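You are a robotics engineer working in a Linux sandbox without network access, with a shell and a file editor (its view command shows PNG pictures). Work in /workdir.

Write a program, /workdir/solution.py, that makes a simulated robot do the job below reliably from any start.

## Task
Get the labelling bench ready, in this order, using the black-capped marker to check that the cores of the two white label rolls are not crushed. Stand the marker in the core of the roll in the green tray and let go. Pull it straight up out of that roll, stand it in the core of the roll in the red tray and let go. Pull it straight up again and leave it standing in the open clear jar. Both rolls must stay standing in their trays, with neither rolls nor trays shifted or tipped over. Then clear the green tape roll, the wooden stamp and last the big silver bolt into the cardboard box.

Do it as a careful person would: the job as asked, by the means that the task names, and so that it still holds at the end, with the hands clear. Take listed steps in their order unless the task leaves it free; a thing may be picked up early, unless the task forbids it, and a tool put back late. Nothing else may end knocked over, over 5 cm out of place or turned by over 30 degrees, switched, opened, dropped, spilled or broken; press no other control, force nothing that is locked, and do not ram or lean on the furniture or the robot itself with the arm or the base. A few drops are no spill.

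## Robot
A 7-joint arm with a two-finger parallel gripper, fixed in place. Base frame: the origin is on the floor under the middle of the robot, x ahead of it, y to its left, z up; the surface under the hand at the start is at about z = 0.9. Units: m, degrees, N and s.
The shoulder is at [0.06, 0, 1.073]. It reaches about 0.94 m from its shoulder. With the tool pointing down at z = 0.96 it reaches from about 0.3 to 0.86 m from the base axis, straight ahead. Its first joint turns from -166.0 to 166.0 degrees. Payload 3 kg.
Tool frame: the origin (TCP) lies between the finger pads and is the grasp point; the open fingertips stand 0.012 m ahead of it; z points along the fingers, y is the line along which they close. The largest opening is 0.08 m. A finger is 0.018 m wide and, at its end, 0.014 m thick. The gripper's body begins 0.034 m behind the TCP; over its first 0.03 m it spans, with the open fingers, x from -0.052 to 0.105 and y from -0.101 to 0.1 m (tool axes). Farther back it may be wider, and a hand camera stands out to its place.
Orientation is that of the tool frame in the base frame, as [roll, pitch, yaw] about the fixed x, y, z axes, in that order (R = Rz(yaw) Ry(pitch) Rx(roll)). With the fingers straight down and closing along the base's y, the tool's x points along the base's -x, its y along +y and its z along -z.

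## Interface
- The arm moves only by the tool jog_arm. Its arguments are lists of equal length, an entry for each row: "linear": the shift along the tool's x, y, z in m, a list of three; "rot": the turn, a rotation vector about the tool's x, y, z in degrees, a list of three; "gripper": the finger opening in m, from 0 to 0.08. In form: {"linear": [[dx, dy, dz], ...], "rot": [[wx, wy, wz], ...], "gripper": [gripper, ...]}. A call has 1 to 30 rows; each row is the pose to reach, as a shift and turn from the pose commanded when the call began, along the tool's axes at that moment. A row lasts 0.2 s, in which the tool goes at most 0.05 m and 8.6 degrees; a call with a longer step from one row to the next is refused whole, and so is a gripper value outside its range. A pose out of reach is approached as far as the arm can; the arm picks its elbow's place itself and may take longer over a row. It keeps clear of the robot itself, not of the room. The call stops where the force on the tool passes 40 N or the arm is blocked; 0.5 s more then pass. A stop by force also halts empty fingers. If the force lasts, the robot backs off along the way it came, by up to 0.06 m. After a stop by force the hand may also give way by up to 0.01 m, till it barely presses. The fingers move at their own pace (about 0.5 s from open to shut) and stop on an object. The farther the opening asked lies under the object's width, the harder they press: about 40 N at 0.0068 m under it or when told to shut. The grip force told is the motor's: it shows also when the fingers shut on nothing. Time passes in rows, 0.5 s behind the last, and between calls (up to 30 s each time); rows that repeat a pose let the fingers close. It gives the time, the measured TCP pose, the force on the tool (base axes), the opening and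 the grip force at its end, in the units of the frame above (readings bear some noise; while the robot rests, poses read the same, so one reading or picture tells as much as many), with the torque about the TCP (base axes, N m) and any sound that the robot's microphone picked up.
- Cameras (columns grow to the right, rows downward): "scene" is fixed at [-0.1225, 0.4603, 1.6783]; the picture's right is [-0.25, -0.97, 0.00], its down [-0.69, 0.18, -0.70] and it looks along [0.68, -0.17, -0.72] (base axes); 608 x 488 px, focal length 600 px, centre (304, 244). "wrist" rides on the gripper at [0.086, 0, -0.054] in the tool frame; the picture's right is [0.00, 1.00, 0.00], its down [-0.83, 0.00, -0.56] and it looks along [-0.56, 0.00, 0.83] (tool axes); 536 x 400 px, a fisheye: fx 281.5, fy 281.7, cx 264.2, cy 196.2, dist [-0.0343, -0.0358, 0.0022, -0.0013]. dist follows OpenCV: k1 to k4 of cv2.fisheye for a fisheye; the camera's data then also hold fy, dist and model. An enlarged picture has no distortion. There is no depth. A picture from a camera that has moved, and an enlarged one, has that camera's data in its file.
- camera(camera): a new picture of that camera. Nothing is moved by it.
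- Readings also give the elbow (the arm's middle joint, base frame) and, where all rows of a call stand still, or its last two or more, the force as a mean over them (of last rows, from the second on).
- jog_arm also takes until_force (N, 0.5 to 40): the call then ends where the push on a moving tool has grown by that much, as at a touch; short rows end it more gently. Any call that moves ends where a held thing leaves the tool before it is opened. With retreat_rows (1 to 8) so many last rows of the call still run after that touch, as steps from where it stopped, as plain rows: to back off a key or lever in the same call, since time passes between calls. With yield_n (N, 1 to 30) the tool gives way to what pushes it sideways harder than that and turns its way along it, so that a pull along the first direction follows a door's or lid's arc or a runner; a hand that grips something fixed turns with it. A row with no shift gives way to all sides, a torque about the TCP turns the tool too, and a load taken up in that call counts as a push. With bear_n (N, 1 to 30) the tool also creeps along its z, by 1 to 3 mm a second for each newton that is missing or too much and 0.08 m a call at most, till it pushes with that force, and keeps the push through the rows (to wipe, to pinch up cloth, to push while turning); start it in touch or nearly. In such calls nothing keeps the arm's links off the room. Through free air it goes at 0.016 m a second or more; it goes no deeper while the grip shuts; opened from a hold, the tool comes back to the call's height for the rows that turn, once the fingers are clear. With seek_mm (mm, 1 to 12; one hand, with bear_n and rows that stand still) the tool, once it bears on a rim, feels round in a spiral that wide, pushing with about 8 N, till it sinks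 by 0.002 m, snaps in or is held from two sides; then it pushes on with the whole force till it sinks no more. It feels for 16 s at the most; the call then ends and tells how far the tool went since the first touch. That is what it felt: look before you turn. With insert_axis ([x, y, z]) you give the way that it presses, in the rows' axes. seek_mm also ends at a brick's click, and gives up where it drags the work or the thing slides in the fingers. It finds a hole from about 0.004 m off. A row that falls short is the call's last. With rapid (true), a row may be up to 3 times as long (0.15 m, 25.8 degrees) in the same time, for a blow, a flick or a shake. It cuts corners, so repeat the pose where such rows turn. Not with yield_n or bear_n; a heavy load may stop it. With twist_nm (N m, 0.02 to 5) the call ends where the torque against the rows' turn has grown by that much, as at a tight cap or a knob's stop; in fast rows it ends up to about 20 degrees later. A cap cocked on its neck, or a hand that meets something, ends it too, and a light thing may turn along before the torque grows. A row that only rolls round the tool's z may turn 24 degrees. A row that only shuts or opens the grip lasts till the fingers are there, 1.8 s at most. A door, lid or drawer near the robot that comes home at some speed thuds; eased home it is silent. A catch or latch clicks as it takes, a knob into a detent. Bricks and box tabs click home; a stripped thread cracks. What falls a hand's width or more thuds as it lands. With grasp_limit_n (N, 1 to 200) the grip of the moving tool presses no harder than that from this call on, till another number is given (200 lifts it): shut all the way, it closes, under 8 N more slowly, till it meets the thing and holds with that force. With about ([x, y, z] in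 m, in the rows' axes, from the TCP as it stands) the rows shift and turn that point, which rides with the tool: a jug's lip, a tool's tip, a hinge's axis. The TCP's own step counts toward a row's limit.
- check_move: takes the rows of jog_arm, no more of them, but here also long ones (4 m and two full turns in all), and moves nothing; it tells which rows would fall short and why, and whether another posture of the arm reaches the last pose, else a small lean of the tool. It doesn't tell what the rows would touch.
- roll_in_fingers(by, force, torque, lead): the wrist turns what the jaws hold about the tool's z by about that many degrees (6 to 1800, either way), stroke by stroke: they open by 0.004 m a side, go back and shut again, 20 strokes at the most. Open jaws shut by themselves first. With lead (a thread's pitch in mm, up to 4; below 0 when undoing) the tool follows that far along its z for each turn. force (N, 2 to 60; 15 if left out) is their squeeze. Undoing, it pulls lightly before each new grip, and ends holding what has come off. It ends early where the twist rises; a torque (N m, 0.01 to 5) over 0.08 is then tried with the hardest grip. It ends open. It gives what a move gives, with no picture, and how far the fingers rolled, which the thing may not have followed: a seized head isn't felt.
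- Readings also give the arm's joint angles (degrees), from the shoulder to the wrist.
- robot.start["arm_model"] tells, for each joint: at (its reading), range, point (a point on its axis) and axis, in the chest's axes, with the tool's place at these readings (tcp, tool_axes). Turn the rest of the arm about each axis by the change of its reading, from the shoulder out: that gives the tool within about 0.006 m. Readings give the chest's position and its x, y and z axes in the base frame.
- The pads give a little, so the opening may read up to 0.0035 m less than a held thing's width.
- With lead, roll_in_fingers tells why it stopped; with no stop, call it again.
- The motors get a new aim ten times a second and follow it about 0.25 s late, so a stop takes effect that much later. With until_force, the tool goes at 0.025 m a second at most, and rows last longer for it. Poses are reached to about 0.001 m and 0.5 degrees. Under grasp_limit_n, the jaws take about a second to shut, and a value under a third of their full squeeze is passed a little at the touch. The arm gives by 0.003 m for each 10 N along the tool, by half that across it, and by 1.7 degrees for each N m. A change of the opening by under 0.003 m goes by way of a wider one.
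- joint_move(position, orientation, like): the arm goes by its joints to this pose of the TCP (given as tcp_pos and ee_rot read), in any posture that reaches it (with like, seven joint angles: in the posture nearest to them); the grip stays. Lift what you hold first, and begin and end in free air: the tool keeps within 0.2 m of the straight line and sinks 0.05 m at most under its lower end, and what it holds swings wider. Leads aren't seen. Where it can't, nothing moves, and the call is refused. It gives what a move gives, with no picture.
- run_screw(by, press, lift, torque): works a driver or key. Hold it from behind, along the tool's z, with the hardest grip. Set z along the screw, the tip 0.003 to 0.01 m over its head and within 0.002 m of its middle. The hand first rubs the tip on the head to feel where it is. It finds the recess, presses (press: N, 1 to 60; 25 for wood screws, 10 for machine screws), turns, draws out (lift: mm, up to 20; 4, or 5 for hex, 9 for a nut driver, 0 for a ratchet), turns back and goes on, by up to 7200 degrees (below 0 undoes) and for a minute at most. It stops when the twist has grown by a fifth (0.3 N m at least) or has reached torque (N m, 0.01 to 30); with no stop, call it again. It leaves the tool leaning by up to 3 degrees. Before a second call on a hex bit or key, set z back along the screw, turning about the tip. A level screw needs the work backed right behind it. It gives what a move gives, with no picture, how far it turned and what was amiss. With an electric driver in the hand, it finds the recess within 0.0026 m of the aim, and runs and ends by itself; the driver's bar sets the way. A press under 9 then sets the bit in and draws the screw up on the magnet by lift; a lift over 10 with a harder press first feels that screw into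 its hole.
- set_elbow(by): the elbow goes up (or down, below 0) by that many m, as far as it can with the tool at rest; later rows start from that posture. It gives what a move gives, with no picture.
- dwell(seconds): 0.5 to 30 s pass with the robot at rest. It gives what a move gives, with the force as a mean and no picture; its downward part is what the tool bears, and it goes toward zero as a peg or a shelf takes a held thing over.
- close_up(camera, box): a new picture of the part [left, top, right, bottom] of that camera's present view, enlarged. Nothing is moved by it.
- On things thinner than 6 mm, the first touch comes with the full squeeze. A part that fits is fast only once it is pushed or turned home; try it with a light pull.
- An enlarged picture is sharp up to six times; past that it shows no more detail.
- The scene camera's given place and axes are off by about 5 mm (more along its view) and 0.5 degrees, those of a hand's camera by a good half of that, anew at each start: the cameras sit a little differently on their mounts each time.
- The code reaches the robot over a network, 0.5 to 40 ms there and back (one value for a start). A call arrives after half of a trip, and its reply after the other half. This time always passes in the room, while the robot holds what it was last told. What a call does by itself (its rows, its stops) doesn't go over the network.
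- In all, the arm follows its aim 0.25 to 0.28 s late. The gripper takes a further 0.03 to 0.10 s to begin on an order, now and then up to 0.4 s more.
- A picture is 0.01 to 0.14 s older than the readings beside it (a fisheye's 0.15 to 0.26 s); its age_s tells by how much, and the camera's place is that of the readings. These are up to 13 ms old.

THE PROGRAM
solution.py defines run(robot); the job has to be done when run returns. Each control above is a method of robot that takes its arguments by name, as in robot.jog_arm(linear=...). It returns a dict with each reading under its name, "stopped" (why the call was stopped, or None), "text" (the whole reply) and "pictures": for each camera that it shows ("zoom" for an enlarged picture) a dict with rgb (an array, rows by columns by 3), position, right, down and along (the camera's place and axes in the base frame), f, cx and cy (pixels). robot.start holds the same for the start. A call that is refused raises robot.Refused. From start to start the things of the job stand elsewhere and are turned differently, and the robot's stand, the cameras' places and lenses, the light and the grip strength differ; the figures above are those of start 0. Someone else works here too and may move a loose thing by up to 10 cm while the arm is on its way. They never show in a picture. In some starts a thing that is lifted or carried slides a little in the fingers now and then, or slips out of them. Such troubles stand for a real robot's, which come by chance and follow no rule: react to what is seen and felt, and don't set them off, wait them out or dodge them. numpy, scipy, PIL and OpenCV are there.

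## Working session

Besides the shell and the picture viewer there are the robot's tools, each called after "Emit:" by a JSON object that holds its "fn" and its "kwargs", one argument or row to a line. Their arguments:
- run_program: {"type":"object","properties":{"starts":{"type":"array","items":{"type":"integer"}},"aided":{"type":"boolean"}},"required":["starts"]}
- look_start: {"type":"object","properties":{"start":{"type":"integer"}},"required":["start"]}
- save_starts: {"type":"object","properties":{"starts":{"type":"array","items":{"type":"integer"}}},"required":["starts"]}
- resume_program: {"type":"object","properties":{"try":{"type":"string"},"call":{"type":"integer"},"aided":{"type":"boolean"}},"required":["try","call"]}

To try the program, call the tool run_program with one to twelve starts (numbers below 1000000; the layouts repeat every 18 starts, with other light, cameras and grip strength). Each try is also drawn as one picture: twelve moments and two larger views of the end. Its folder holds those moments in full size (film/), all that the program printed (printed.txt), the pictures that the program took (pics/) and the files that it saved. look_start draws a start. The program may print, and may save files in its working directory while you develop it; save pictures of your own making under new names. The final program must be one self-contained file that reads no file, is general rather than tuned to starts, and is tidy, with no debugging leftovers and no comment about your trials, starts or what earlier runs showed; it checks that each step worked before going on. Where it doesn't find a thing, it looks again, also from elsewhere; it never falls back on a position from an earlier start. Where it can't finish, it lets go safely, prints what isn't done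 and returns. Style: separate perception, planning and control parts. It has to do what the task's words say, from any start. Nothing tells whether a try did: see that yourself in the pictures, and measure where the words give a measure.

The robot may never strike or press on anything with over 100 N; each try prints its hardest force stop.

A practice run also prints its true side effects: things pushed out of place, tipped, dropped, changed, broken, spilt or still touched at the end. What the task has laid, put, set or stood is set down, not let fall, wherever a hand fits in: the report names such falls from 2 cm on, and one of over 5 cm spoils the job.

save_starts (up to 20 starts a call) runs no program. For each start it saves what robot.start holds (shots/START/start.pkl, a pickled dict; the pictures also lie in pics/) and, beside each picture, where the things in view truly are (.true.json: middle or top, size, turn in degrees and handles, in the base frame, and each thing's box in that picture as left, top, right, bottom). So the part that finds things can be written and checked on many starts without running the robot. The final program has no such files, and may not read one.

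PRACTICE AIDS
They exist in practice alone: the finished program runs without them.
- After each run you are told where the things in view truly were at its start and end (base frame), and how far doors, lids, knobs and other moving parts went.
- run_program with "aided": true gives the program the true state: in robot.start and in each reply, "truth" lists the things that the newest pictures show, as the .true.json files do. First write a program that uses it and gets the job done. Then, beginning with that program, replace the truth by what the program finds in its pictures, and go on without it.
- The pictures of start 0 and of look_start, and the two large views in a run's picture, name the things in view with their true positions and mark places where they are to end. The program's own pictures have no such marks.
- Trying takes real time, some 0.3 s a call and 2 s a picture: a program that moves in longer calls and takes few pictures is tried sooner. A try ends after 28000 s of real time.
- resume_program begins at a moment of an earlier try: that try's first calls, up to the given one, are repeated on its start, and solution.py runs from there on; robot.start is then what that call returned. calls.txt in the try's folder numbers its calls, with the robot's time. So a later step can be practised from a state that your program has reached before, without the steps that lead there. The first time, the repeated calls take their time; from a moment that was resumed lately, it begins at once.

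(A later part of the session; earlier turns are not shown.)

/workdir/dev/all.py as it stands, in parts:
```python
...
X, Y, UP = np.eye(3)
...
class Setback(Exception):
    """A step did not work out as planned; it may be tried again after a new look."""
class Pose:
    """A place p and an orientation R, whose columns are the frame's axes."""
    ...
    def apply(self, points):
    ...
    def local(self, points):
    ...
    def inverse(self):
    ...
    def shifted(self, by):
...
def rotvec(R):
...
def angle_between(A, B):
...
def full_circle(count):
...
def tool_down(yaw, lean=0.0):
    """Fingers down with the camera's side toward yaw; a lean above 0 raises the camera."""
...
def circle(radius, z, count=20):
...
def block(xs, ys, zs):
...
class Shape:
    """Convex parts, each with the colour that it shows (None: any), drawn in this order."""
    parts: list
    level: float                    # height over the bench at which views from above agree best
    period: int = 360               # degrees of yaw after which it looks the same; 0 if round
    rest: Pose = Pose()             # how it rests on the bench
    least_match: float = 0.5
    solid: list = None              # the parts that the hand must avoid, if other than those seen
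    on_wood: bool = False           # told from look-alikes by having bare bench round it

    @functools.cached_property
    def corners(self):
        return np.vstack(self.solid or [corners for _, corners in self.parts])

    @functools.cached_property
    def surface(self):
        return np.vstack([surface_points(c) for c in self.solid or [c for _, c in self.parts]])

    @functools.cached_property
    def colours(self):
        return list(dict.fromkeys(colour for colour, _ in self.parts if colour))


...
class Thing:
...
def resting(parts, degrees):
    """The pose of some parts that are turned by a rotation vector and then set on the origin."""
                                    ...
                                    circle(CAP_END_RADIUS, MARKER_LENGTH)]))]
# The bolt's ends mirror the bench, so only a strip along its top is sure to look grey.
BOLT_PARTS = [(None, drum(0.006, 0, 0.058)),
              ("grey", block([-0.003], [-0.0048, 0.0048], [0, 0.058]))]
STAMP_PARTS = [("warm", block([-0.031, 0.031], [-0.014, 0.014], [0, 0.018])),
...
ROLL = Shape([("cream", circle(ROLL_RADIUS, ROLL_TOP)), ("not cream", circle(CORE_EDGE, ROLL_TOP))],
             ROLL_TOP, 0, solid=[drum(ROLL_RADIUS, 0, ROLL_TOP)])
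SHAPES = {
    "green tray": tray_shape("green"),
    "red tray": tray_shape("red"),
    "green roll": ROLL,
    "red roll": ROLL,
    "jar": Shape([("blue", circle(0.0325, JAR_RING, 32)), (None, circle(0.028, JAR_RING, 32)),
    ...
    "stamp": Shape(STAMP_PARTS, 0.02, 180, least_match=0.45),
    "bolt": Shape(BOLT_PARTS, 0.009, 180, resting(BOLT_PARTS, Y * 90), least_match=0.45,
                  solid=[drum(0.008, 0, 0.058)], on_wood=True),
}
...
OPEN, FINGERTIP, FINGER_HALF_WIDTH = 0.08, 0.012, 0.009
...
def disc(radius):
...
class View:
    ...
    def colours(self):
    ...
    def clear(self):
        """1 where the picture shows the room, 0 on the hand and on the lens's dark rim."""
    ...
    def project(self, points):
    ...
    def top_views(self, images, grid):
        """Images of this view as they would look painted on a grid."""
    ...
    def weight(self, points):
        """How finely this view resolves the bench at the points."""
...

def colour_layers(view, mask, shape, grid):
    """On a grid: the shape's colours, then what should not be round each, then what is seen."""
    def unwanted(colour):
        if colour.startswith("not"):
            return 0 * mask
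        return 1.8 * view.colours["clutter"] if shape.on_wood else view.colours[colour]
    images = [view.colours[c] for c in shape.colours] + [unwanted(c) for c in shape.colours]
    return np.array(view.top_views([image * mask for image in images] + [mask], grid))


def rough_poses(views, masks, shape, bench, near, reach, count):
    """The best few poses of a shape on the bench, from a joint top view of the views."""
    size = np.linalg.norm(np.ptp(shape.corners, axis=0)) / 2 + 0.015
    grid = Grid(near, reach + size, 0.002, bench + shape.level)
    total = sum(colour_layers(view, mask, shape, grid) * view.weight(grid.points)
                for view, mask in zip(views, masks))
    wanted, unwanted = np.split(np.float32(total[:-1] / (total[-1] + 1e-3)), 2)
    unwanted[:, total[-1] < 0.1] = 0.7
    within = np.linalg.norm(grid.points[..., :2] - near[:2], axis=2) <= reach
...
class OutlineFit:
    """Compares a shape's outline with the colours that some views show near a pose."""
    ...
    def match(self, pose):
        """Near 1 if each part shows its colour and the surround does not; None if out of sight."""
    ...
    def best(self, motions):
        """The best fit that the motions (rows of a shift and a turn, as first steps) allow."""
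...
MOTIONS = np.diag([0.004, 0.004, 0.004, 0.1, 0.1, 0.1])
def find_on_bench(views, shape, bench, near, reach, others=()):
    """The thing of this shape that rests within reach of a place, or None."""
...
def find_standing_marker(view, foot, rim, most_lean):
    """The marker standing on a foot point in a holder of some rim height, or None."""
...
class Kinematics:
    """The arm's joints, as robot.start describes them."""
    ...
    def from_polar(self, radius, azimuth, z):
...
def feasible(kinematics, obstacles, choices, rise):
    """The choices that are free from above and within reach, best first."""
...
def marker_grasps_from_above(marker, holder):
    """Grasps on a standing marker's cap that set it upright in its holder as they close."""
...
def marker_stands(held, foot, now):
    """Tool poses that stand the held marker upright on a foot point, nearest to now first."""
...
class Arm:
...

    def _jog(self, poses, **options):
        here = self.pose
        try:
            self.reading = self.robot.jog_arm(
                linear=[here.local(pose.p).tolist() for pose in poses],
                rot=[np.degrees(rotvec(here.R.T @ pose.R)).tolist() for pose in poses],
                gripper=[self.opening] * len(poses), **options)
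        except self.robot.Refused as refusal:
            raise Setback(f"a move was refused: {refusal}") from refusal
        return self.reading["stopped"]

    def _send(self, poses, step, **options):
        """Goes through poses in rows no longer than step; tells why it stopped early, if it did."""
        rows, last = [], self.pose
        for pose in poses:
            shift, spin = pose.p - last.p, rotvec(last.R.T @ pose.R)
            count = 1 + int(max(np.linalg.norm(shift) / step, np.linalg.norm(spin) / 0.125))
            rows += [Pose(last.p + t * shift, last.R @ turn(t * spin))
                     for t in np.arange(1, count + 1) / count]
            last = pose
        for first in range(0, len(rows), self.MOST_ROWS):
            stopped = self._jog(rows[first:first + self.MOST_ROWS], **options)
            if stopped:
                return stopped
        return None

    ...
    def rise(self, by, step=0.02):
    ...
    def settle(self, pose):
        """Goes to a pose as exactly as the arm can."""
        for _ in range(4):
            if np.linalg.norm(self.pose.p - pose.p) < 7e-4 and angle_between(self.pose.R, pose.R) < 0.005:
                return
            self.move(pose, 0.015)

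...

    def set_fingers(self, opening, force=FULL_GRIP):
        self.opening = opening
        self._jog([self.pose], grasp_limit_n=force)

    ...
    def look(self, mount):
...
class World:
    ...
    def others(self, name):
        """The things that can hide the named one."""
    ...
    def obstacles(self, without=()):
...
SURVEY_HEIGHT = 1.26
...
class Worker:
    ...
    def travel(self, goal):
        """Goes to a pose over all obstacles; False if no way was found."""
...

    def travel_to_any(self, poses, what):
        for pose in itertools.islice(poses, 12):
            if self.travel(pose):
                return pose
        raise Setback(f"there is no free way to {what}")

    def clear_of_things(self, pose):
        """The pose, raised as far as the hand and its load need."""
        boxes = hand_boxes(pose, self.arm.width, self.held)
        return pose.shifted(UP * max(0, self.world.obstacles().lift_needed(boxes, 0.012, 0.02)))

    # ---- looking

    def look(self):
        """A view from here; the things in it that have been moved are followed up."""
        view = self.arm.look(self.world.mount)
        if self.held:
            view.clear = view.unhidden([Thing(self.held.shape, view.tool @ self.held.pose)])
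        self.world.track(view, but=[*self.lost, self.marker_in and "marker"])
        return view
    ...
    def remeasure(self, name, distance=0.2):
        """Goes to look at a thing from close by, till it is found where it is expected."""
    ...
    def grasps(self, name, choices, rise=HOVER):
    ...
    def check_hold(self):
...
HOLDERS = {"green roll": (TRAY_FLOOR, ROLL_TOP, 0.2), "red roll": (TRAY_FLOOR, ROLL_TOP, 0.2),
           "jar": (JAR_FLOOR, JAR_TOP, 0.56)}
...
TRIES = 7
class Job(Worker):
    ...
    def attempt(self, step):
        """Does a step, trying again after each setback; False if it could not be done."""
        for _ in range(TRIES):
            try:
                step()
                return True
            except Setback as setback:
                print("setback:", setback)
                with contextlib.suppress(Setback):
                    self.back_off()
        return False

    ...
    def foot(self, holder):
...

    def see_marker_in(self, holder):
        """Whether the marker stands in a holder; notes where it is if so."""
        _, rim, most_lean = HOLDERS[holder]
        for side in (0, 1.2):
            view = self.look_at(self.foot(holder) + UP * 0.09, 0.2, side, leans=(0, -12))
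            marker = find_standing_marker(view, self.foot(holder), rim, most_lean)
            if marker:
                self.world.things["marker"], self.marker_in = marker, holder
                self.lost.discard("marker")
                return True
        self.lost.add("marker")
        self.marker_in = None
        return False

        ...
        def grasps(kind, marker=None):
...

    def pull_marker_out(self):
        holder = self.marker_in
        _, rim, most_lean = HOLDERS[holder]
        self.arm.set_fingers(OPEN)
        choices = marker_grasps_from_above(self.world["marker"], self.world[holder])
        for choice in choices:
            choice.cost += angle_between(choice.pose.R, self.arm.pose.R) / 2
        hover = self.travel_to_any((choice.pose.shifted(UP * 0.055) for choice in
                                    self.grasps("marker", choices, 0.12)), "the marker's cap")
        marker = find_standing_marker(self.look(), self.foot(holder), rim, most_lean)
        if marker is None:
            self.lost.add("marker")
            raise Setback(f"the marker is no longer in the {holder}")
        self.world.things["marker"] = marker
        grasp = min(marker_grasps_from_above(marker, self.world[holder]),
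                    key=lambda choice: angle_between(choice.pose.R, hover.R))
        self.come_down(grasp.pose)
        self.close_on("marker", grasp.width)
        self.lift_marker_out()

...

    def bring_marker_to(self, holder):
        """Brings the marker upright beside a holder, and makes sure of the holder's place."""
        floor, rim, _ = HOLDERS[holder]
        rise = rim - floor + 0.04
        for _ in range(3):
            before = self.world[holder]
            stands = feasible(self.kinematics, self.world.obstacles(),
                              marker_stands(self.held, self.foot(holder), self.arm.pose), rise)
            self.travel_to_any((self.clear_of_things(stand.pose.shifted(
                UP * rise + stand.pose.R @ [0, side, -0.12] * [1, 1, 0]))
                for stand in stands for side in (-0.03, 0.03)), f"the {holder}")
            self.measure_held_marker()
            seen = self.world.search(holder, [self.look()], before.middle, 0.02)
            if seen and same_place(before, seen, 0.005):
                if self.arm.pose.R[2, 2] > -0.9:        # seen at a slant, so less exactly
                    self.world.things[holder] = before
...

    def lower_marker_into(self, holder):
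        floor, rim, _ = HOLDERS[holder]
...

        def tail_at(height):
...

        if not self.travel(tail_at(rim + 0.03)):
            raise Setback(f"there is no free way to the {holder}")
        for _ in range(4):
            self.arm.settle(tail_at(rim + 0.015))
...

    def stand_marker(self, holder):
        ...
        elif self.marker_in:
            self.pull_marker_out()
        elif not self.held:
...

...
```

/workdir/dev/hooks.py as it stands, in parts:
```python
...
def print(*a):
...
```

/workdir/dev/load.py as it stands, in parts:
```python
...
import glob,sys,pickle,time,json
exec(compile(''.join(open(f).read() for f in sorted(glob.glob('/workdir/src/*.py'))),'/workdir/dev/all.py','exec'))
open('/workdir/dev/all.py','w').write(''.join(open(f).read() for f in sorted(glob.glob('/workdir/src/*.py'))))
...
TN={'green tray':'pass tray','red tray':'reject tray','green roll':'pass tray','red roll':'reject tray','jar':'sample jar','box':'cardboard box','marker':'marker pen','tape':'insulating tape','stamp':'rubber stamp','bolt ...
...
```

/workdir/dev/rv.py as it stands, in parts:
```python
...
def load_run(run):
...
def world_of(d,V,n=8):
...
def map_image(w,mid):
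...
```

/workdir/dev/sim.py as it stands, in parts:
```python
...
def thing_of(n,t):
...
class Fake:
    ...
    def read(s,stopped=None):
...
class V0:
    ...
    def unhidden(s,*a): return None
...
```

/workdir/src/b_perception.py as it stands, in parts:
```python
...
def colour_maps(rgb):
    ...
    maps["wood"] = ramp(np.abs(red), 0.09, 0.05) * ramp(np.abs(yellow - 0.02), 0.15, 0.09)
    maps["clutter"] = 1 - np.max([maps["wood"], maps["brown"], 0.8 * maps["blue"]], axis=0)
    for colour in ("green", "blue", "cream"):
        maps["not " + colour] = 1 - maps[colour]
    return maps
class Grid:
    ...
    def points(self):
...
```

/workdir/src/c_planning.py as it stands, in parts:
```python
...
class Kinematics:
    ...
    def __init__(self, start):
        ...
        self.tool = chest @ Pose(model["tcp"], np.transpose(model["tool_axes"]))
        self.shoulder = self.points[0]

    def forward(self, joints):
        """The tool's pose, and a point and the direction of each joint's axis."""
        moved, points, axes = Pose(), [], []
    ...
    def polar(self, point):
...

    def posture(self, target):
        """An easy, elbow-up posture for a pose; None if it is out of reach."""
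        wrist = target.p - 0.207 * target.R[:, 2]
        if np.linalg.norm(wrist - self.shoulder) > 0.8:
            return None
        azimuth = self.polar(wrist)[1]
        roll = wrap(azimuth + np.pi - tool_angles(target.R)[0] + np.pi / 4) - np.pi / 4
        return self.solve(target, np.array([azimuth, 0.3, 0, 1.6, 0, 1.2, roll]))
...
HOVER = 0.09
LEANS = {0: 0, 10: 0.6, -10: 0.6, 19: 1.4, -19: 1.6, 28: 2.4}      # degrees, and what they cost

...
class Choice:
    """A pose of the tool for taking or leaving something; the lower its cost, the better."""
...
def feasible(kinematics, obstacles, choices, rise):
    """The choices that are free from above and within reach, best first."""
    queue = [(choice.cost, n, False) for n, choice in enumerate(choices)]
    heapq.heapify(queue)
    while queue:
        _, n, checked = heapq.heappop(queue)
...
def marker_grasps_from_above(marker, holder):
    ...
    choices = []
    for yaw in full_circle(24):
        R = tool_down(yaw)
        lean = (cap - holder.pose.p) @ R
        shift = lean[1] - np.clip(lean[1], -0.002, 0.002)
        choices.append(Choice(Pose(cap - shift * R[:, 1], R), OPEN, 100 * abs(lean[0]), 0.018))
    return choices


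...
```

```bash
cd /workdir; for s in 7 1 5; do grep 'holding\|let go\|SETBACK' runs/009_start$s/log.txt | cut -c1-130 | head -12; echo; done; cd dev; python3 - <<'E'
from sim import *
ims=[]
for st in (7,3):
    d,V=load_run(sorted(glob.glob(f'/workdir/runs/*_start{st}'))[-1]); w,k=world_of(d,V)
    ims.append(map_image(w,k.from_polar(0.62,d['azimuth'],0)))
cv2.imwrite('/tmp/m.png',np.hstack(ims))
E
```

```text
[42 127s] SETBACK the fingers closed to 0.000 m, not on the marker
[62 170s] holding marker p[0.4409 0.2867 0.9184] yaw37 lean32 q[  21    6    5  138 -125   -7  -65] w0.017
[92 221s] let go marker p[0.548  0.4319 1.0171] yaw-123 lean-57 q[ 115   43  -80  124  123   43 -101] w0.017 [0.3, 0.3, 1.0] low z
[110 245s] holding marker p[0.5522 0.439  1.0178] yaw-135 lean0 q[ 98  54 -79  93  54  80 -33] w0.0173
[131 272s] let go marker p[0.4523 0.5381 1.0178] yaw-135 lean1 q[109  56 -79  90  55  81 -20] w0.0173 [-0.8, -0.1, 0.5] low z 0.90
[145 291s] holding marker p[0.4538 0.5385 1.0185] yaw-120 lean-0 q[108  53 -77  91  52  79 -34] w0.0174
[153 303s] SETBACK there is no free way to the jar
[160 310s] SETBACK there is no free way to the jar
[167 318s] SETBACK there is no free way to the jar
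[174 325s] SETBACK there is no free way to the jar
[181 332s] SETBACK there is no free way to the jar
[188 338s] SETBACK there is no free way to the jar

[40 121s] holding marker p[ 0.4781 -0.1175  0.9217] yaw144 lean32 q[-37  11  17 128  11  72  10] w0.0188
[60 149s] let go marker p[ 0.5871 -0.1301  1.0037] yaw177 lean-57 q[ -14   -2    2  136  143   14 -148] w0.0188 [0.6, -0.3, 0.6] l
[78 172s] holding marker p[ 0.5997 -0.1286  1.018 ] yaw165 lean-0 q[-29   4  16 121  -2  54   3] w0.0196
[97 197s] let go marker p[0.6016 0.0085 1.018 ] yaw165 lean0 q[-20   2  21 124   0  54  16] w0.0196 [0.0, 0.2, -0.1] low z 0.9064
[115 217s] holding marker p[0.6011 0.0103 1.0188] yaw-180 lean0 q[-18   2  20 124  -1  54   2] w0.0194
[135 245s] let go marker p[0.5682 0.0972 1.0189] yaw-136 lean0 q[-11  -2  22 128   1  54 -34] w0.0194 [0.5, 1.0, -0.3] low z 0.906
[161 286s] holding tape p[ 0.5975 -0.3651  0.9183] yaw-30 lean-10 q[ -53   35   23   93  -14   66 -176] w0.0153
[170 308s] let go tape p[ 0.4435 -0.3922  0.9588] yaw90 lean0 q[-42   8  -4 126   1  46  43] w0.0149 [-0.2, 0.1, -0.3] low z 0.937
[192 339s] holding stamp p[ 0.7331 -0.3808  0.9587] yaw150 lean-10 q[-33  42   4  75  -4  53   3] w0.0299
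[201 358s] let go stamp p[ 0.4155 -0.3767  0.9629] yaw-180 lean-10 q[-50   1   3 137  12  36 -57] w0.0299 [0.2, 0.5, 0.3] low z 0.
[225 389s] holding bolt p[ 0.6974 -0.2535  0.9149] yaw166 lean10 q[-32  40  15  82 -11  69  -2] w0.0084
[234 407s] let go bolt p[ 0.4559 -0.3872  0.9595] yaw30 lean0 q[-35   9  -9 125   2  46 104] w0.0085 [0.2, 0.2, -0.7] low z 0.9397

[39 120s] holding marker p[ 0.498  -0.0995  0.9188] yaw-168 lean32 q[  5  13 -14 124  -8  73 -17] w0.0191
[61 147s] let go marker p[ 0.641  -0.0831  1.0172] yaw-168 lean-57 q[ 91 -40 -94 144  24 -24 -63] w0.0191 [0.1, 0.1, 0.3] low z 0.
[79 170s] holding marker p[ 0.6501 -0.0792  1.018 ] yaw165 lean-0 q[ 35  15 -46 112  13  57  -1] w0.0196
[98 195s] let go marker p[0.6508 0.0577 1.018 ] yaw165 lean0 q[ 44  14 -41 112  11  58  13] w0.0196 [0.1, 0.4, 0.5] low z 0.9061
[114 215s] holding marker p[0.6497 0.0595 1.0194] yaw180 lean-0 q[ 41  13 -37 113   9  57   0] w0.0198
[136 244s] let go marker p[0.455  0.1042 1.0187] yaw-180 lean0 q[ 45 -23 -30 148 -15  54  26] w0.0198 [0.2, 0.1, 0.8] low z 0.9057
[162 283s] holding tape p[ 0.6732 -0.1909  0.9171] yaw60 lean0 q[ 32  44 -58 103  44  59  77] w0.0147
[171 300s] let go tape p[ 0.5255 -0.3422  0.9587] yaw-150 lean-0 q[ 10  19 -48 119  18  50 -79] w0.0147 [0.7, -0.7, 0.1] low z 0.9
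[192 335s] holding stamp p[ 0.6665 -0.4915  0.9603] yaw-151 lean-10 q[-24  53 -29  60  35  71 -83] w0.0297
[201 357s] let go stamp p[ 0.5654 -0.343   0.9643] yaw-31 lean-10 q[ -17   24  -19  102    7   66 -188] w0.0297 [-0.5, -0.1, -0.1]
[226 400s] holding bolt p[ 0.5191 -0.0392  0.9143] yaw-85 lean10 q[ 22   0 -25 145 -17  34 -85] w0.0091
[235 421s] let go bolt p[ 0.5078 -0.32    0.9579] yaw60 lean0 q[ -3  10 -33 126   8  46  79] w0.0091 [-0.2, 0.2, 0.2] low z 0.9385
```

View /tmp/m.png

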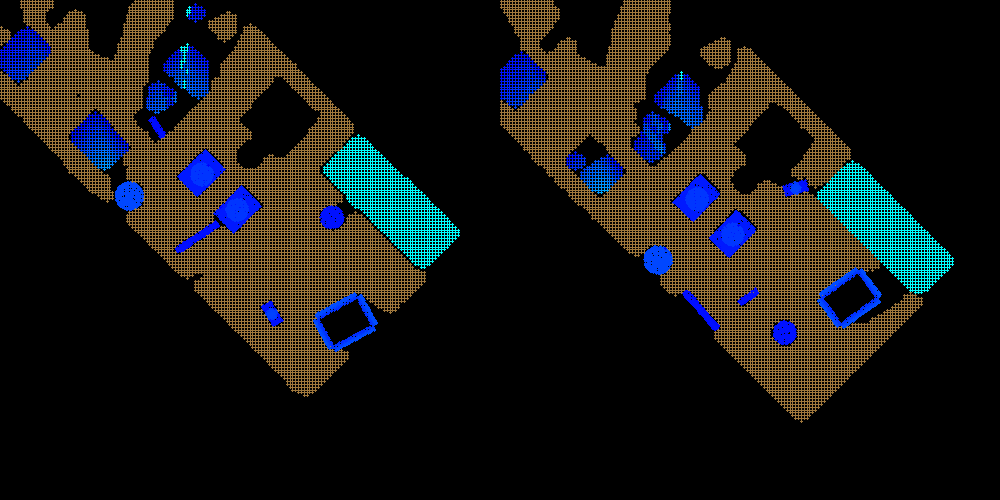

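```bash
cd /workdir/dev; cat t5.py; grep -n 'survey\|SETBACK\|measure\|held' ../runs/009_start4/log.txt | cut -c1-260 | head -16; python3 - <<'E'
from sim import *
d,V=load_run('/workdir/runs/009_start4'); w,k=world_of(d,V)
b=w['green roll']; ims=[]
for v in V:
    if v.held:
        v.clear=v.unhidden([Thing(SHAPES['marker'],v.tool@Pose(*v.held[1:]))])
        f=find_on_bench([v],ROLL,w.bench,b.middle,0.02,w.others('green roll'))
        print(v.n, round(np.degrees(np.arcsin(v.tool.R[2,0]))), f and ((f.middle-b.middle).round(4),round(f.match,2)), OutlineFit([v],[v.unhidden(w.others('green roll'))],ROLL,b.pose).match(b.pose))
        ims.append(v.rgb*(0.5+0.5*v.clear[...,None]))
    if len(ims)>5: break
cv2.imwrite('/tmp/m.png',np.hstack(ims[1:4])[...,::-1])
E
```

```text
from rv import *
for run in sys.argv[1:]:
    d,V=load_run(run); w,k=world_of(d,V,5); T=V[7].truth
    print(run,' | '.join(err(n,w.things.get(n),T[TN[n]]) for n in ('marker','stamp','bolt')))
    shape=SHAPES['bolt']; masks=[v.unhidden(w.others('bolt')) for v in V[:5]]
    for pose in rough_poses(V[:5],masks,shape,w.bench,k.from_polar(0.62,d['azimuth'],0),0.55,8):
        print('   ',err('bolt',OutlineFit(V[:5],masks,shape,pose).best(MOTIONS[[0,1,5]]),T['bolt']))
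    for v in V[8:]:
        t=v.truth['bolt']; c=np.array(t['centre'])
        if np.linalg.norm(v.camera.p-c)<0.25 and not v.held and c[2]<0.912 and np.linalg.norm(v.project(c)-v.centre)<120: print(v.n,err('bolt',find_on_bench([v],shape,w.bench,c,0.02),t),end='; ')
    print()
1:[25 79s] survey [-1.1  1.5  7. ] [-0.18 -0.04  0.14] 0.9012 green tray:0.5,1.2,1.2 m0.87 | red tray:-2.3,3.0,1.2 m0.87 | green roll:0.4,-0.3,18.2 m0.79 | red roll:0.8,-0.8,18.2 m0.76 | jar:-0.1,-0.0,1.7 m0.66 | box:-0.2,0.9,1.2 m0.90 | marker:-0.5,-0.6,0.8 m
3:[29 102s] measure marker:-0.4,-0.4,0.8 m0.82
4:[32 108s] measure marker:-1.0,-0.8,0.8 m0.85
6:[44 122s] held moved 2.1 [83.9  0.2 53.7] [-0.894  0.02  -0.447] marker:-2.3,-2.2,0.4 m0.87 1
7:[47 128s] held moved 2.3 [82.3 -0.8 52.5] [-0.9    0.025 -0.435] marker:-1.8,-0.0,1.5 m0.89 89
8:[52 136s] measure green roll:0.5,-0.7,18.2 m0.76
9:[55 142s] held moved 1.1 [81.9 -0.4 53.4] [-0.894  0.016 -0.448] marker:-1.1,0.2,0.7 m0.87 90
10:[60 149s] measure green roll:0.5,-0.2,18.2 m0.75
11:[63 154s] held moved 0.5 [81.6 -0.1 53.5] [-0.893  0.013 -0.45 ] marker:-1.1,0.5,1.2 m0.89 89
12:[68 161s] measure green roll:0.7,-0.1,18.2 m0.76
13:[68 161s] SETBACK the green roll does not stay in place
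14:[71 164s] held moved 1.6 [83.   0.4 53.8] [-0.889  0.008 -0.457] marker:-1.8,0.4,0.1 m0.93 27
15:[74 169s] held moved 1.6 [81.5  0.2 53.7] [-0.897  0.009 -0.442] marker:-1.8,0.5,0.6 m0.90 88
16:[79 176s] measure green roll:0.6,-0.4,18.2 m0.75
17:[82 182s] held moved 1.4 [81.8 -1.2 53.7] [-0.901  0.016 -0.433] marker:-0.9,1.1,0.5 m0.89 89
18:[87 188s] measure green roll:0.6,-0.7,18.2 m0.75
44 26 None None
47 -63 None None
49 -63 None None
52 0 (array([ 0.   , -0.001,  0.   ]), np.float64(0.76)) 0.752998808931165
55 -64 None None
57 -64 None None[ WARN:0@28.833] global loadsave.cpp:1063 imwrite_ Unsupported depth image for selected encoder is fallbacked to CV_8U.
```

View /tmp/m.png

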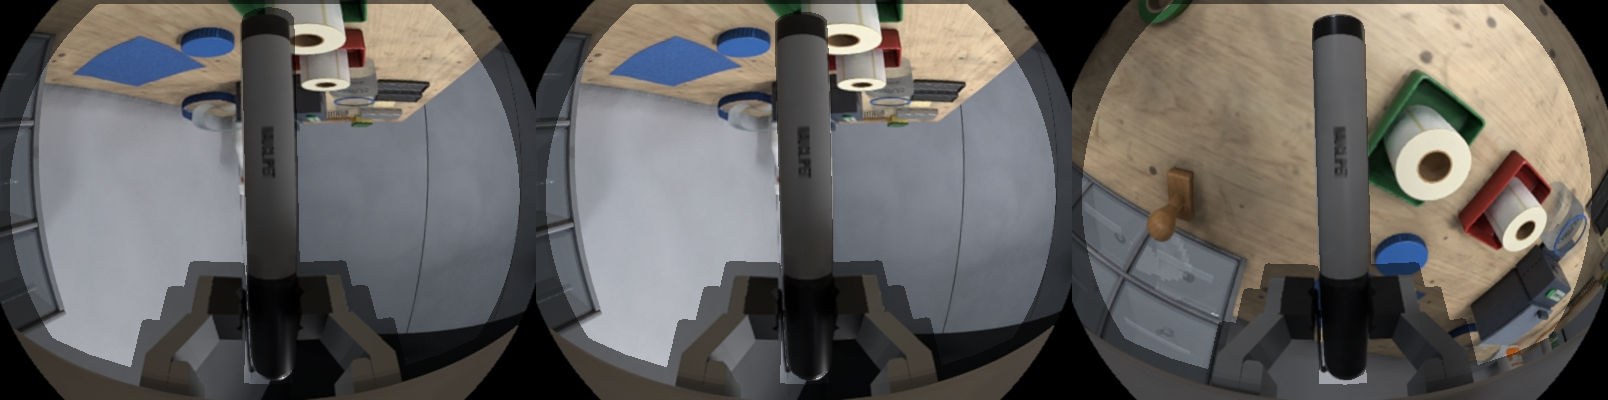

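```bash
cd /workdir/dev; cat > t5.py <<'E'
from rv import *
for run in sys.argv[1:]:
    d,V=load_run(run); w,k=world_of(d,V,5); T=V[7].truth
    shape=SHAPES['bolt']; masks=[v.unhidden(w.others('bolt')) for v in V[:5]]
    out=[]
    for pose in rough_poses(V[:5],masks,shape,w.bench,k.from_polar(0.62,d['azimuth'],0),0.55,6):
        t=OutlineFit(V[:5],masks,shape,pose).best(MOTIONS[[0,1,5]]); e=np.linalg.norm(t.middle-T['bolt']['centre'])
        out.append(('*' if e<0.01 else f'{e:.2f}:')+f'{t.match:.2f}')
    print(run[-7:],*out)
E
python3 t5.py ../runs/009_* ../runs/008_*; python3 - <<'E'
from sim import *
d,V=load_run('/workdir/runs/009_start7'); c=np.array(V[7].truth['bolt']['centre'])
ims=[]
for v in V[:3]:
    x,y=v.project(c).astype(int); f=lambda im:cv2.resize(cv2.getRectSubPix(im,(120,90),(float(x),float(y))),None,fx=3,fy=3)
    ims.append(np.vstack([f(v.rgb),f(np.uint8(np.dstack([v.colours['grey'],v.colours['clutter'],v.clear])*255))]))
cv2.imwrite('/tmp/m.png',np.hstack(ims)[...,::-1])
E
```

```text
_start1 0.49:0.51 0.48:0.80 *0.84 0.48:0.54 0.43:0.54 0.47:0.64
_start2 0.64:0.67 0.65:0.54 *0.79 0.65:0.47 0.67:0.48 0.66:0.50
_start4 0.52:0.49 *0.80 0.51:0.57 0.54:0.39 0.54:0.39 0.53:0.50
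_start5 0.32:0.45 0.32:0.54 *0.80 0.33:0.42 0.30:0.43 0.31:0.45
_start6 *0.79 0.54:0.45 0.55:0.48 0.50:0.31 0.54:0.51 0.63:0.57
_start7 0.43:0.49 0.44:0.47 0.41:0.67 0.44:0.57 0.57:0.61 0.47:0.45
_start0 *0.83 0.46:0.64 0.46:0.65 0.41:0.37 0.46:0.51 0.47:0.39
_start3 0.48:0.58 *0.79 0.50:0.38 0.46:0.49 0.60:0.62 0.60:0.60
```

View /tmp/m.png

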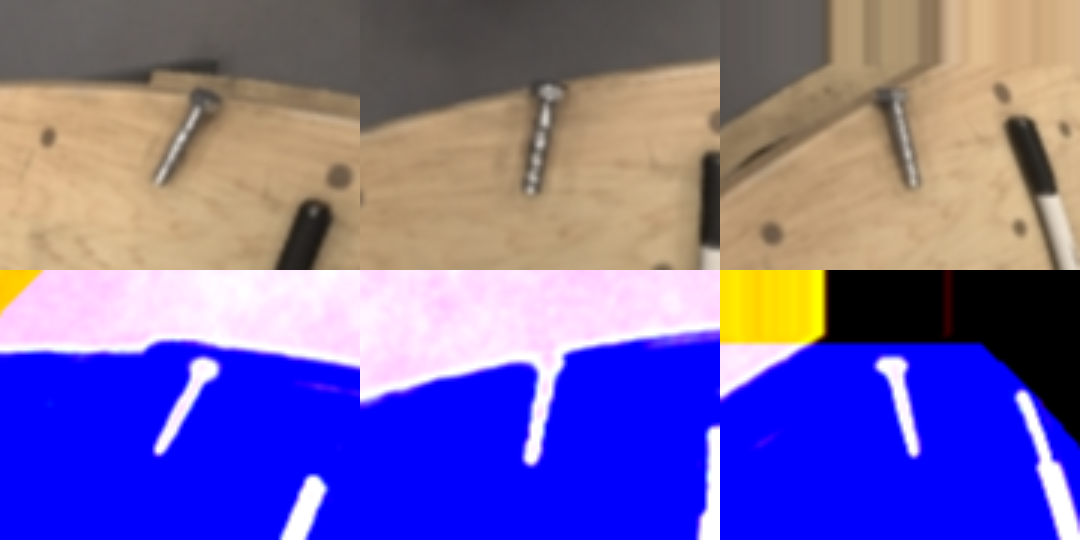

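```bash
cd /workdir/dev; python3 - <<'E'
from sim import *
rows=[]
for st in (1,7):
    d,V=load_run(f'/workdir/runs/009_start{st}'); w,k=world_of(d,V,5); T=V[7].truth
    shape=SHAPES['bolt']; masks=[v.unhidden(w.others('bolt')) for v in V[:5]]
    ims=[]
    for pose in rough_poses(V[:5],masks,shape,w.bench,k.from_polar(0.62,d['azimuth'],0),0.55,5):
        t=OutlineFit(V[:5],masks,shape,pose).best(MOTIONS[[0,1,5]])
        v=max(V[:5],key=lambda v:v.weight(t.middle)*(np.linalg.norm((v.project(t.middle)-v.centre)/[240,170])<1))
        im=v.rgb.copy(); e=v.project(t.pose.apply([[0,0,0],[0,0,.058]])).astype(int)
        for p in e: cv2.circle(im,tuple(p),1,(255,0,0),-1)
        x,y=v.project(t.middle); f=lambda im:cv2.resize(cv2.getRectSubPix(im,(110,80),(float(x),float(y))),None,fx=2,fy=2)
        ims.append(np.vstack([f(im),f(np.uint8(np.dstack([v.colours['grey'],v.colours['clutter'],v.colours['wood']])*255))]))
    rows.append(np.hstack(ims))
cv2.imwrite('/tmp/m.png',np.vstack(rows)[...,::-1])
E
```

```text
(no output)
```

View /tmp/m.png

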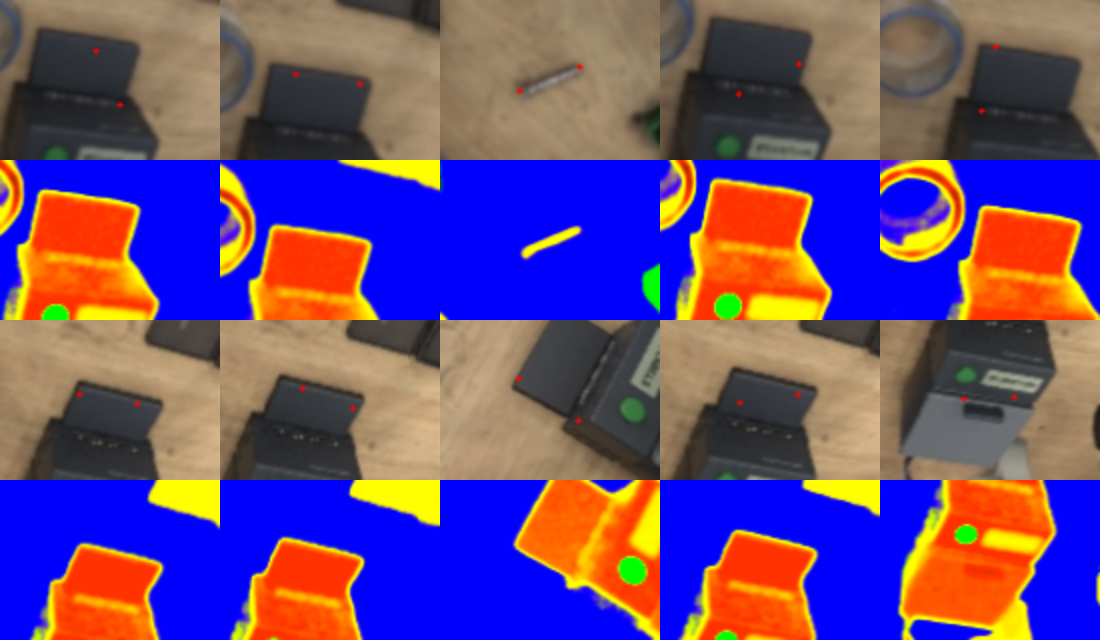

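```bash
cd /workdir; python3 - <<'E'
import re
def sub(f,a,b,n=1):
    s=open(f).read(); assert s.count(a)>=1,(f,a); open(f,'w').write(s.replace(a,b) if n==0 else s.replace(a,b,n))
P='src/b_perception.py'
sub(P,'''    maps["clutter"] = 1 - np.max([maps["wood"], maps["brown"], 0.8 * maps["blue"]], axis=0)
''','''    paper = 0.8 * maps["blue"] * (1 - maps["grey"])
    maps["clutter"] = 1 - np.max([maps["wood"], maps["brown"], paper], axis=0)
''')
C='src/c_planning.py'
sub(C,'''        self.shoulder = self.points[0]
''','''        self.shoulder = self.points[0]
        self.wrist = self.tool.local(self.points[5])
        self.reach = np.linalg.norm(self.forward(self.low)[1][5] - self.shoulder)
''')
sub(C,'''    def posture(self, target):
        """An easy, elbow-up posture for a pose; None if it is out of reach."""
        wrist = target.p - 0.207 * target.R[:, 2]
        if np.linalg.norm(wrist - self.shoulder) > 0.8:
            return None
        azimuth = self.polar(wrist)[1]
''','''    def may_reach(self, places, R):
        """Whether the arm is long enough to hold the tool so at these places."""
        offsets = (places - self.shoulder) @ R
        across = np.linalg.norm(offsets[..., :2], axis=-1) - np.linalg.norm(self.wrist[:2])
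        return np.hypot(across, offsets[..., 2] + self.wrist[2]) < self.reach

    def posture(self, target):
        """An easy, elbow-up posture for a pose; None if it is out of reach."""
        if not self.may_reach(target.p, target.R):
            return None
        azimuth = self.polar(target.apply(UP * self.wrist[2]))[1]
''')
sub(C,'''LEANS = {0: 0, 10: 0.6, -10: 0.6, 19: 1.4, -19: 1.6, 28: 2.4}      # degrees, and what they cost''',
'''# Leans of the tool in degrees, and what they cost.
LEANS = {0: 0, 10: 0.6, -10: 0.6, 19: 1.4, -19: 1.6, 27: 2.4, -25: 2.8}''')
sub(C,'''    queue = [(choice.cost, n, False) for n, choice in enumerate(choices)]
''','''    queue = [(choice.cost, n, False) for n, choice in enumerate(choices)
             if kinematics.may_reach(choice.pose.p + UP * rise, choice.pose.R)]
''')
sub(C,'''    for yaw in full_circle(24):
        R = tool_down(yaw)
        lean = (cap - holder.pose.p) @ R
        shift = lean[1] - np.clip(lean[1], -0.002, 0.002)
        choices.append(Choice(Pose(cap - shift * R[:, 1], R), OPEN, 100 * abs(lean[0]), 0.018))
    return choices
''','''    for yaw, (lean, cost) in itertools.product(full_circle(24), {-15: 0, 0: 1, -28: 1.5}.items()):
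        R = tool_down(yaw, np.radians(lean))
        along, across, _ = (cap - holder.pose.p) @ tool_down(yaw)
        shift = across - np.clip(across, -0.002, 0.002)
        choices.append(Choice(Pose(cap - shift * R[:, 1], R), OPEN, cost + 100 * abs(along), 0.018))
    return choices
''')
E
cd dev; python3 t5.py ../runs/009_* ../runs/008_*
```

```text
_start1 *0.84 *0.83 0.48:0.47 0.30:0.43 0.36:0.41 0.51:0.39
_start2 *0.79 0.55:0.48 0.65:0.21 0.74:0.39 0.37:-0.15 0.65:-0.26
_start4 *0.80 0.58:0.38 0.55:0.40 0.46:0.48 0.48:-0.21 0.47:0.45
_start5 *0.80 0.58:0.49 0.50:0.42 0.48:0.47 0.54:0.45 0.56:0.44
_start6 *0.79 0.64:0.45 0.62:0.45 0.56:0.24 0.61:0.16 0.53:0.19
_start7 *0.61 0.59:0.46 0.57:0.47 0.39:0.06 0.58:0.49 0.63:0.39
_start0 *0.83 0.33:0.56 0.36:0.50 0.33:0.54 0.50:0.29 0.27:0.42
_start3 *0.79 0.65:0.46 0.48:0.46 0.52:0.42 0.49:0.47 0.50:0.04
```

```bash
cd /workdir; cat > dev/ed.py <<'E'
def sub(f,a,b,n=1):
    f='/workdir/src/'+{'A':'a_geometry','B':'b_perception','C':'c_planning','D':'d_control','E':'e_job'}[f]+'.py' if len(f)==1 else f
    s=open(f).read(); assert s.count(a)>=1,(f,a); open(f,'w').write(s.replace(a,b) if n==0 else s.replace(a,b,n))
def between(f,a,b,new):
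    """replace from the start of a up to (not including) b"""
    f='/workdir/src/'+{'A':'a_geometry','B':'b_perception','C':'c_planning','D':'d_control','E':'e_job'}[f]+'.py' if len(f)==1 else f
    s=open(f).read(); i=s.index(a); j=s.index(b,i) if b else len(s); open(f,'w').write(s[:i]+new+s[j:])
E
cd dev; python3 - <<'E'
from ed import *
between('B','def colour_layers','def rough_poses','''def colour_layers(view, mask, shape, grid):
    """On a grid: the shape's colours, then what should not be round each, then what is seen."""
    images = [view.colours[colour] * mask for colour in shape.colours]
    *wanted, seen = view.top_views(images + [mask], grid)
    unwanted = [image * (not colour.startswith("not")) for image, colour in zip(wanted, shape.colours)]
    if shape.slender:
        clutter, = view.top_views([view.colours["clutter"] * mask], grid)
        broad = cv2.morphologyEx(clutter + 1 - seen, cv2.MORPH_OPEN, disc(round(0.014 / grid.cell)))
        wanted, unwanted = [np.maximum(0, wanted[0] - broad)], [clutter]
    return np.array(wanted + unwanted + [seen])


''')
sub('A','''    on_wood: bool = False           # told from look-alikes by having bare bench round it''','''    slender: bool = False           # told from broad things of its colour by being narrow''')
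sub('A','on_wood=True','slender=True')
sub('B','''    paper = 0.8 * maps["blue"] * (1 - maps["grey"])
    maps["clutter"] = 1 - np.max([maps["wood"], maps["brown"], paper], axis=0)
''','''    paper = 0.8 * maps["blue"] * (1 - maps["grey"])
    maps["clutter"] = 1 - np.max([maps["wood"], maps["brown"], paper], axis=0)
''')
E
time python3 t5.py ../runs/009_* ../runs/008_*
```

```text
_start1 *0.84 *0.84 0.49:0.59 0.51:0.49 0.49:0.57 0.36:0.37
_start2 *0.79 0.76:0.62 0.55:0.39 0.61:0.35 0.32:0.29 *0.78
_start4 *0.81 0.67:0.46 0.55:0.36 *0.80 *0.80 *0.81
_start5 *0.81 0.57:0.60 0.55:0.55 0.51:0.49 0.47:0.38 0.56:0.37
_start6 *0.80 0.64:0.57 0.62:0.57 0.65:0.57 0.50:0.34 0.43:0.34
_start7 *0.64 0.64:0.41 0.59:0.39 0.57:0.40 0.58:0.40 *0.72
_start0 *0.84 0.31:0.44 0.36:0.43 0.34:0.46 *0.84 *0.84
_start3 *0.80 0.65:0.58 0.67:0.57 0.47:0.42 0.61:0.43 0.49:0.38
real	3m18.190s
user	3m15.374s
sys	0m2.217s
```

```bash
cd /workdir/dev; python3 - <<'E'
from sim import *
rows=[]
for st in (2,5,6):
    d,V=load_run(f'/workdir/runs/009_start{st}'); T=V[7].truth; k=Kinematics(d['start'])
    oth=[thing_of(n,T[TN[n]]) for n in SHAPES if n!='bolt']
    shape=SHAPES['bolt']; masks=[v.unhidden(oth) for v in V[:5]]
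    ims=[]
    for pose in rough_poses(V[:5],masks,shape,0.9,k.from_polar(0.62,d['azimuth'],0),0.55,4):
        t=OutlineFit(V[:5],masks,shape,pose).best(MOTIONS[[0,1,5]])
        v=max(V[:5],key=lambda v:v.weight(t.middle)*(np.linalg.norm((v.project(t.middle)-v.centre)/[260,190])<1))
        im=v.rgb.copy(); e=v.project(t.pose.apply([[0,0,0],[0,0,.058]])).astype(int)
        for p in e: cv2.circle(im,tuple(p),1,(255,0,0),-1)
        x,y=v.project(t.middle); im=cv2.resize(cv2.getRectSubPix(im,(110,80),(float(x),float(y))),None,fx=2,fy=2)
        r,a=k.polar(t.middle); cv2.putText(im,f'{t.match:.2f} r{r:.2f} a{np.degrees(a-d["azimuth"]):.0f}',(2,12),0,0.45,(255,255,0)); ims.append(im)
    rows.append(np.hstack(ims))
cv2.imwrite('/tmp/m.png',np.vstack(rows)[...,::-1])
E
```

```text
(no output)
```

View /tmp/m.png

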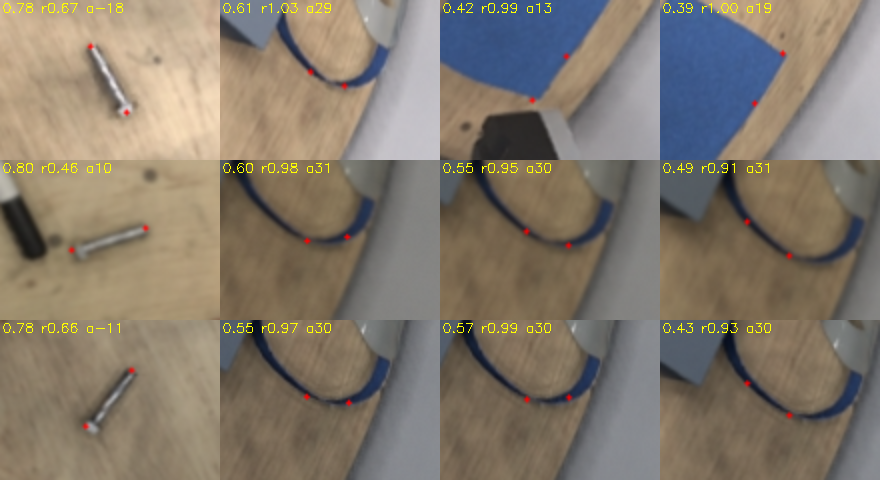

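```bash
cd /workdir/dev; python3 - <<'E'
from ed import *
sub('B','''    paper = 0.8 * maps["blue"] * (1 - maps["grey"])
    maps["clutter"] = 1 - np.max([maps["wood"], maps["brown"], paper], axis=0)
''','''    maps["silver"] = maps["grey"] * (1 - cv2.dilate(maps["blue"], disc(2)))
    maps["clutter"] = 1 - np.maximum(maps["wood"], maps["brown"])
''')
sub('A','''("grey", block([-0.003]''','''("silver", block([-0.003]''')
sub('A','is sure to look grey','is sure to look silver')
sub('A','resting(BOLT_PARTS, Y * 90), least_match=0.45','resting(BOLT_PARTS, Y * 90)')

sub('D','''    def set_fingers(self''','''    def change_posture(self, pose, joints):
        """Goes by the joints to a pose, in the posture nearest to these angles."""
        angles = Rotation.from_matrix(pose.R).as_euler("xyz", degrees=True)
        self._call(self.robot.joint_move, position=pose.p.tolist(), orientation=angles.tolist(),
                   like=np.degrees(joints).tolist())

    def set_fingers(self''')
between('D','    def _jog(self','    def _send','''    def _call(self, control, **arguments):
        try:
            self.reading = control(**arguments)
        except self.robot.Refused as refusal:
            raise Setback(f"a move was refused: {refusal}") from refusal
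        return self.reading["stopped"]

    def _jog(self, poses, **options):
        here = self.pose
        return self._call(self.robot.jog_arm, gripper=[self.opening] * len(poses),
                          linear=[here.local(pose.p).tolist() for pose in poses],
                          rot=[np.degrees(rotvec(here.R.T @ pose.R)).tolist() for pose in poses],
                          **options)

''')

sub('E','''    def travel_to_any(self''','''    def ease_posture(self):
        """Brings the elbow back up, high over the bench, if it has wandered to one side."""
        if abs(self.arm.joints[2]) < np.radians(45):
            return
        azimuth = self.kinematics.polar(self.arm.pose.p)[1]
        aloft = Pose(self.kinematics.from_polar(0.5, azimuth, SURVEY_HEIGHT), self.arm.pose.R)
        joints = self.kinematics.posture(aloft)
        if joints is not None:
            if not self.travel(aloft):
                self.arm.rise(max(0, SURVEY_HEIGHT - 0.08 - self.arm.pose.p[2]))
            self.arm.change_posture(aloft, joints)

    def travel_to_any(self''')
sub('E','''        for _ in range(TRIES):
            try:
                step()''','''        for _ in range(TRIES):
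            with contextlib.suppress(Setback):
                self.ease_posture()
            try:
                step()''')
between('E','    def bring_marker_to','    def lower_marker_into','''    def bring_marker_to(self, holder):
        """Makes sure of a holder's place and brings the marker upright over it."""
        floor, rim, _ = HOLDERS[holder]
        self.remeasure(holder, 0.24)
        self.check_hold()
        self.travel_to_any((stand.pose.shifted(UP * (rim - floor + 0.03))
                            for stand in self.stands(holder, self.held, self.arm.pose)), f"the {holder}")

''')
sub('E','''        if not self.travel(tail_at(rim + 0.03)):
            raise Setback(f"there is no free way to the {holder}")
        for _ in range(4):''','''        for _ in range(4):''')
sub('E','''    def see_marker_in(self''','''    def stands(self, holder, held, now):
        floor, rim, _ = HOLDERS[holder]
        return feasible(self.kinematics, self.world.obstacles(["marker"]),
                        marker_stands(held, self.foot(holder), now), rim - floor + 0.04)

    def see_marker_in(self''')
between('E','    def pull_marker_out','        marker = find_standing_marker(self.look()','''    def pull_marker_out(self, next_holder):
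        holder, marker = self.marker_in, self.world["marker"]
        _, rim, most_lean = HOLDERS[holder]
        upright = Pose(marker.pose.p)

        def leads_on(pose):
            held = Thing(marker.shape, pose.inverse() @ upright)
            return any(self.stands(next_holder, held, pose))

        self.arm.set_fingers(OPEN)
        choices = marker_grasps_from_above(marker, self.world[holder])
        for choice in choices:
            choice.cost += angle_between(choice.pose.R, self.arm.pose.R) / 2
        hover = self.travel_to_any((choice.pose.shifted(UP * 0.055)
                                    for choice in self.grasps("marker", choices, 0.11)
                                    if leads_on(choice.pose)), "the marker's cap")
''')
sub('E','            self.pull_marker_out()','            self.pull_marker_out(holder)')
between('E','    def clear_of_things','    # ---- looking','')
E
grep -n "clear_of_things" ../src/*
```

```text
(no output)
```

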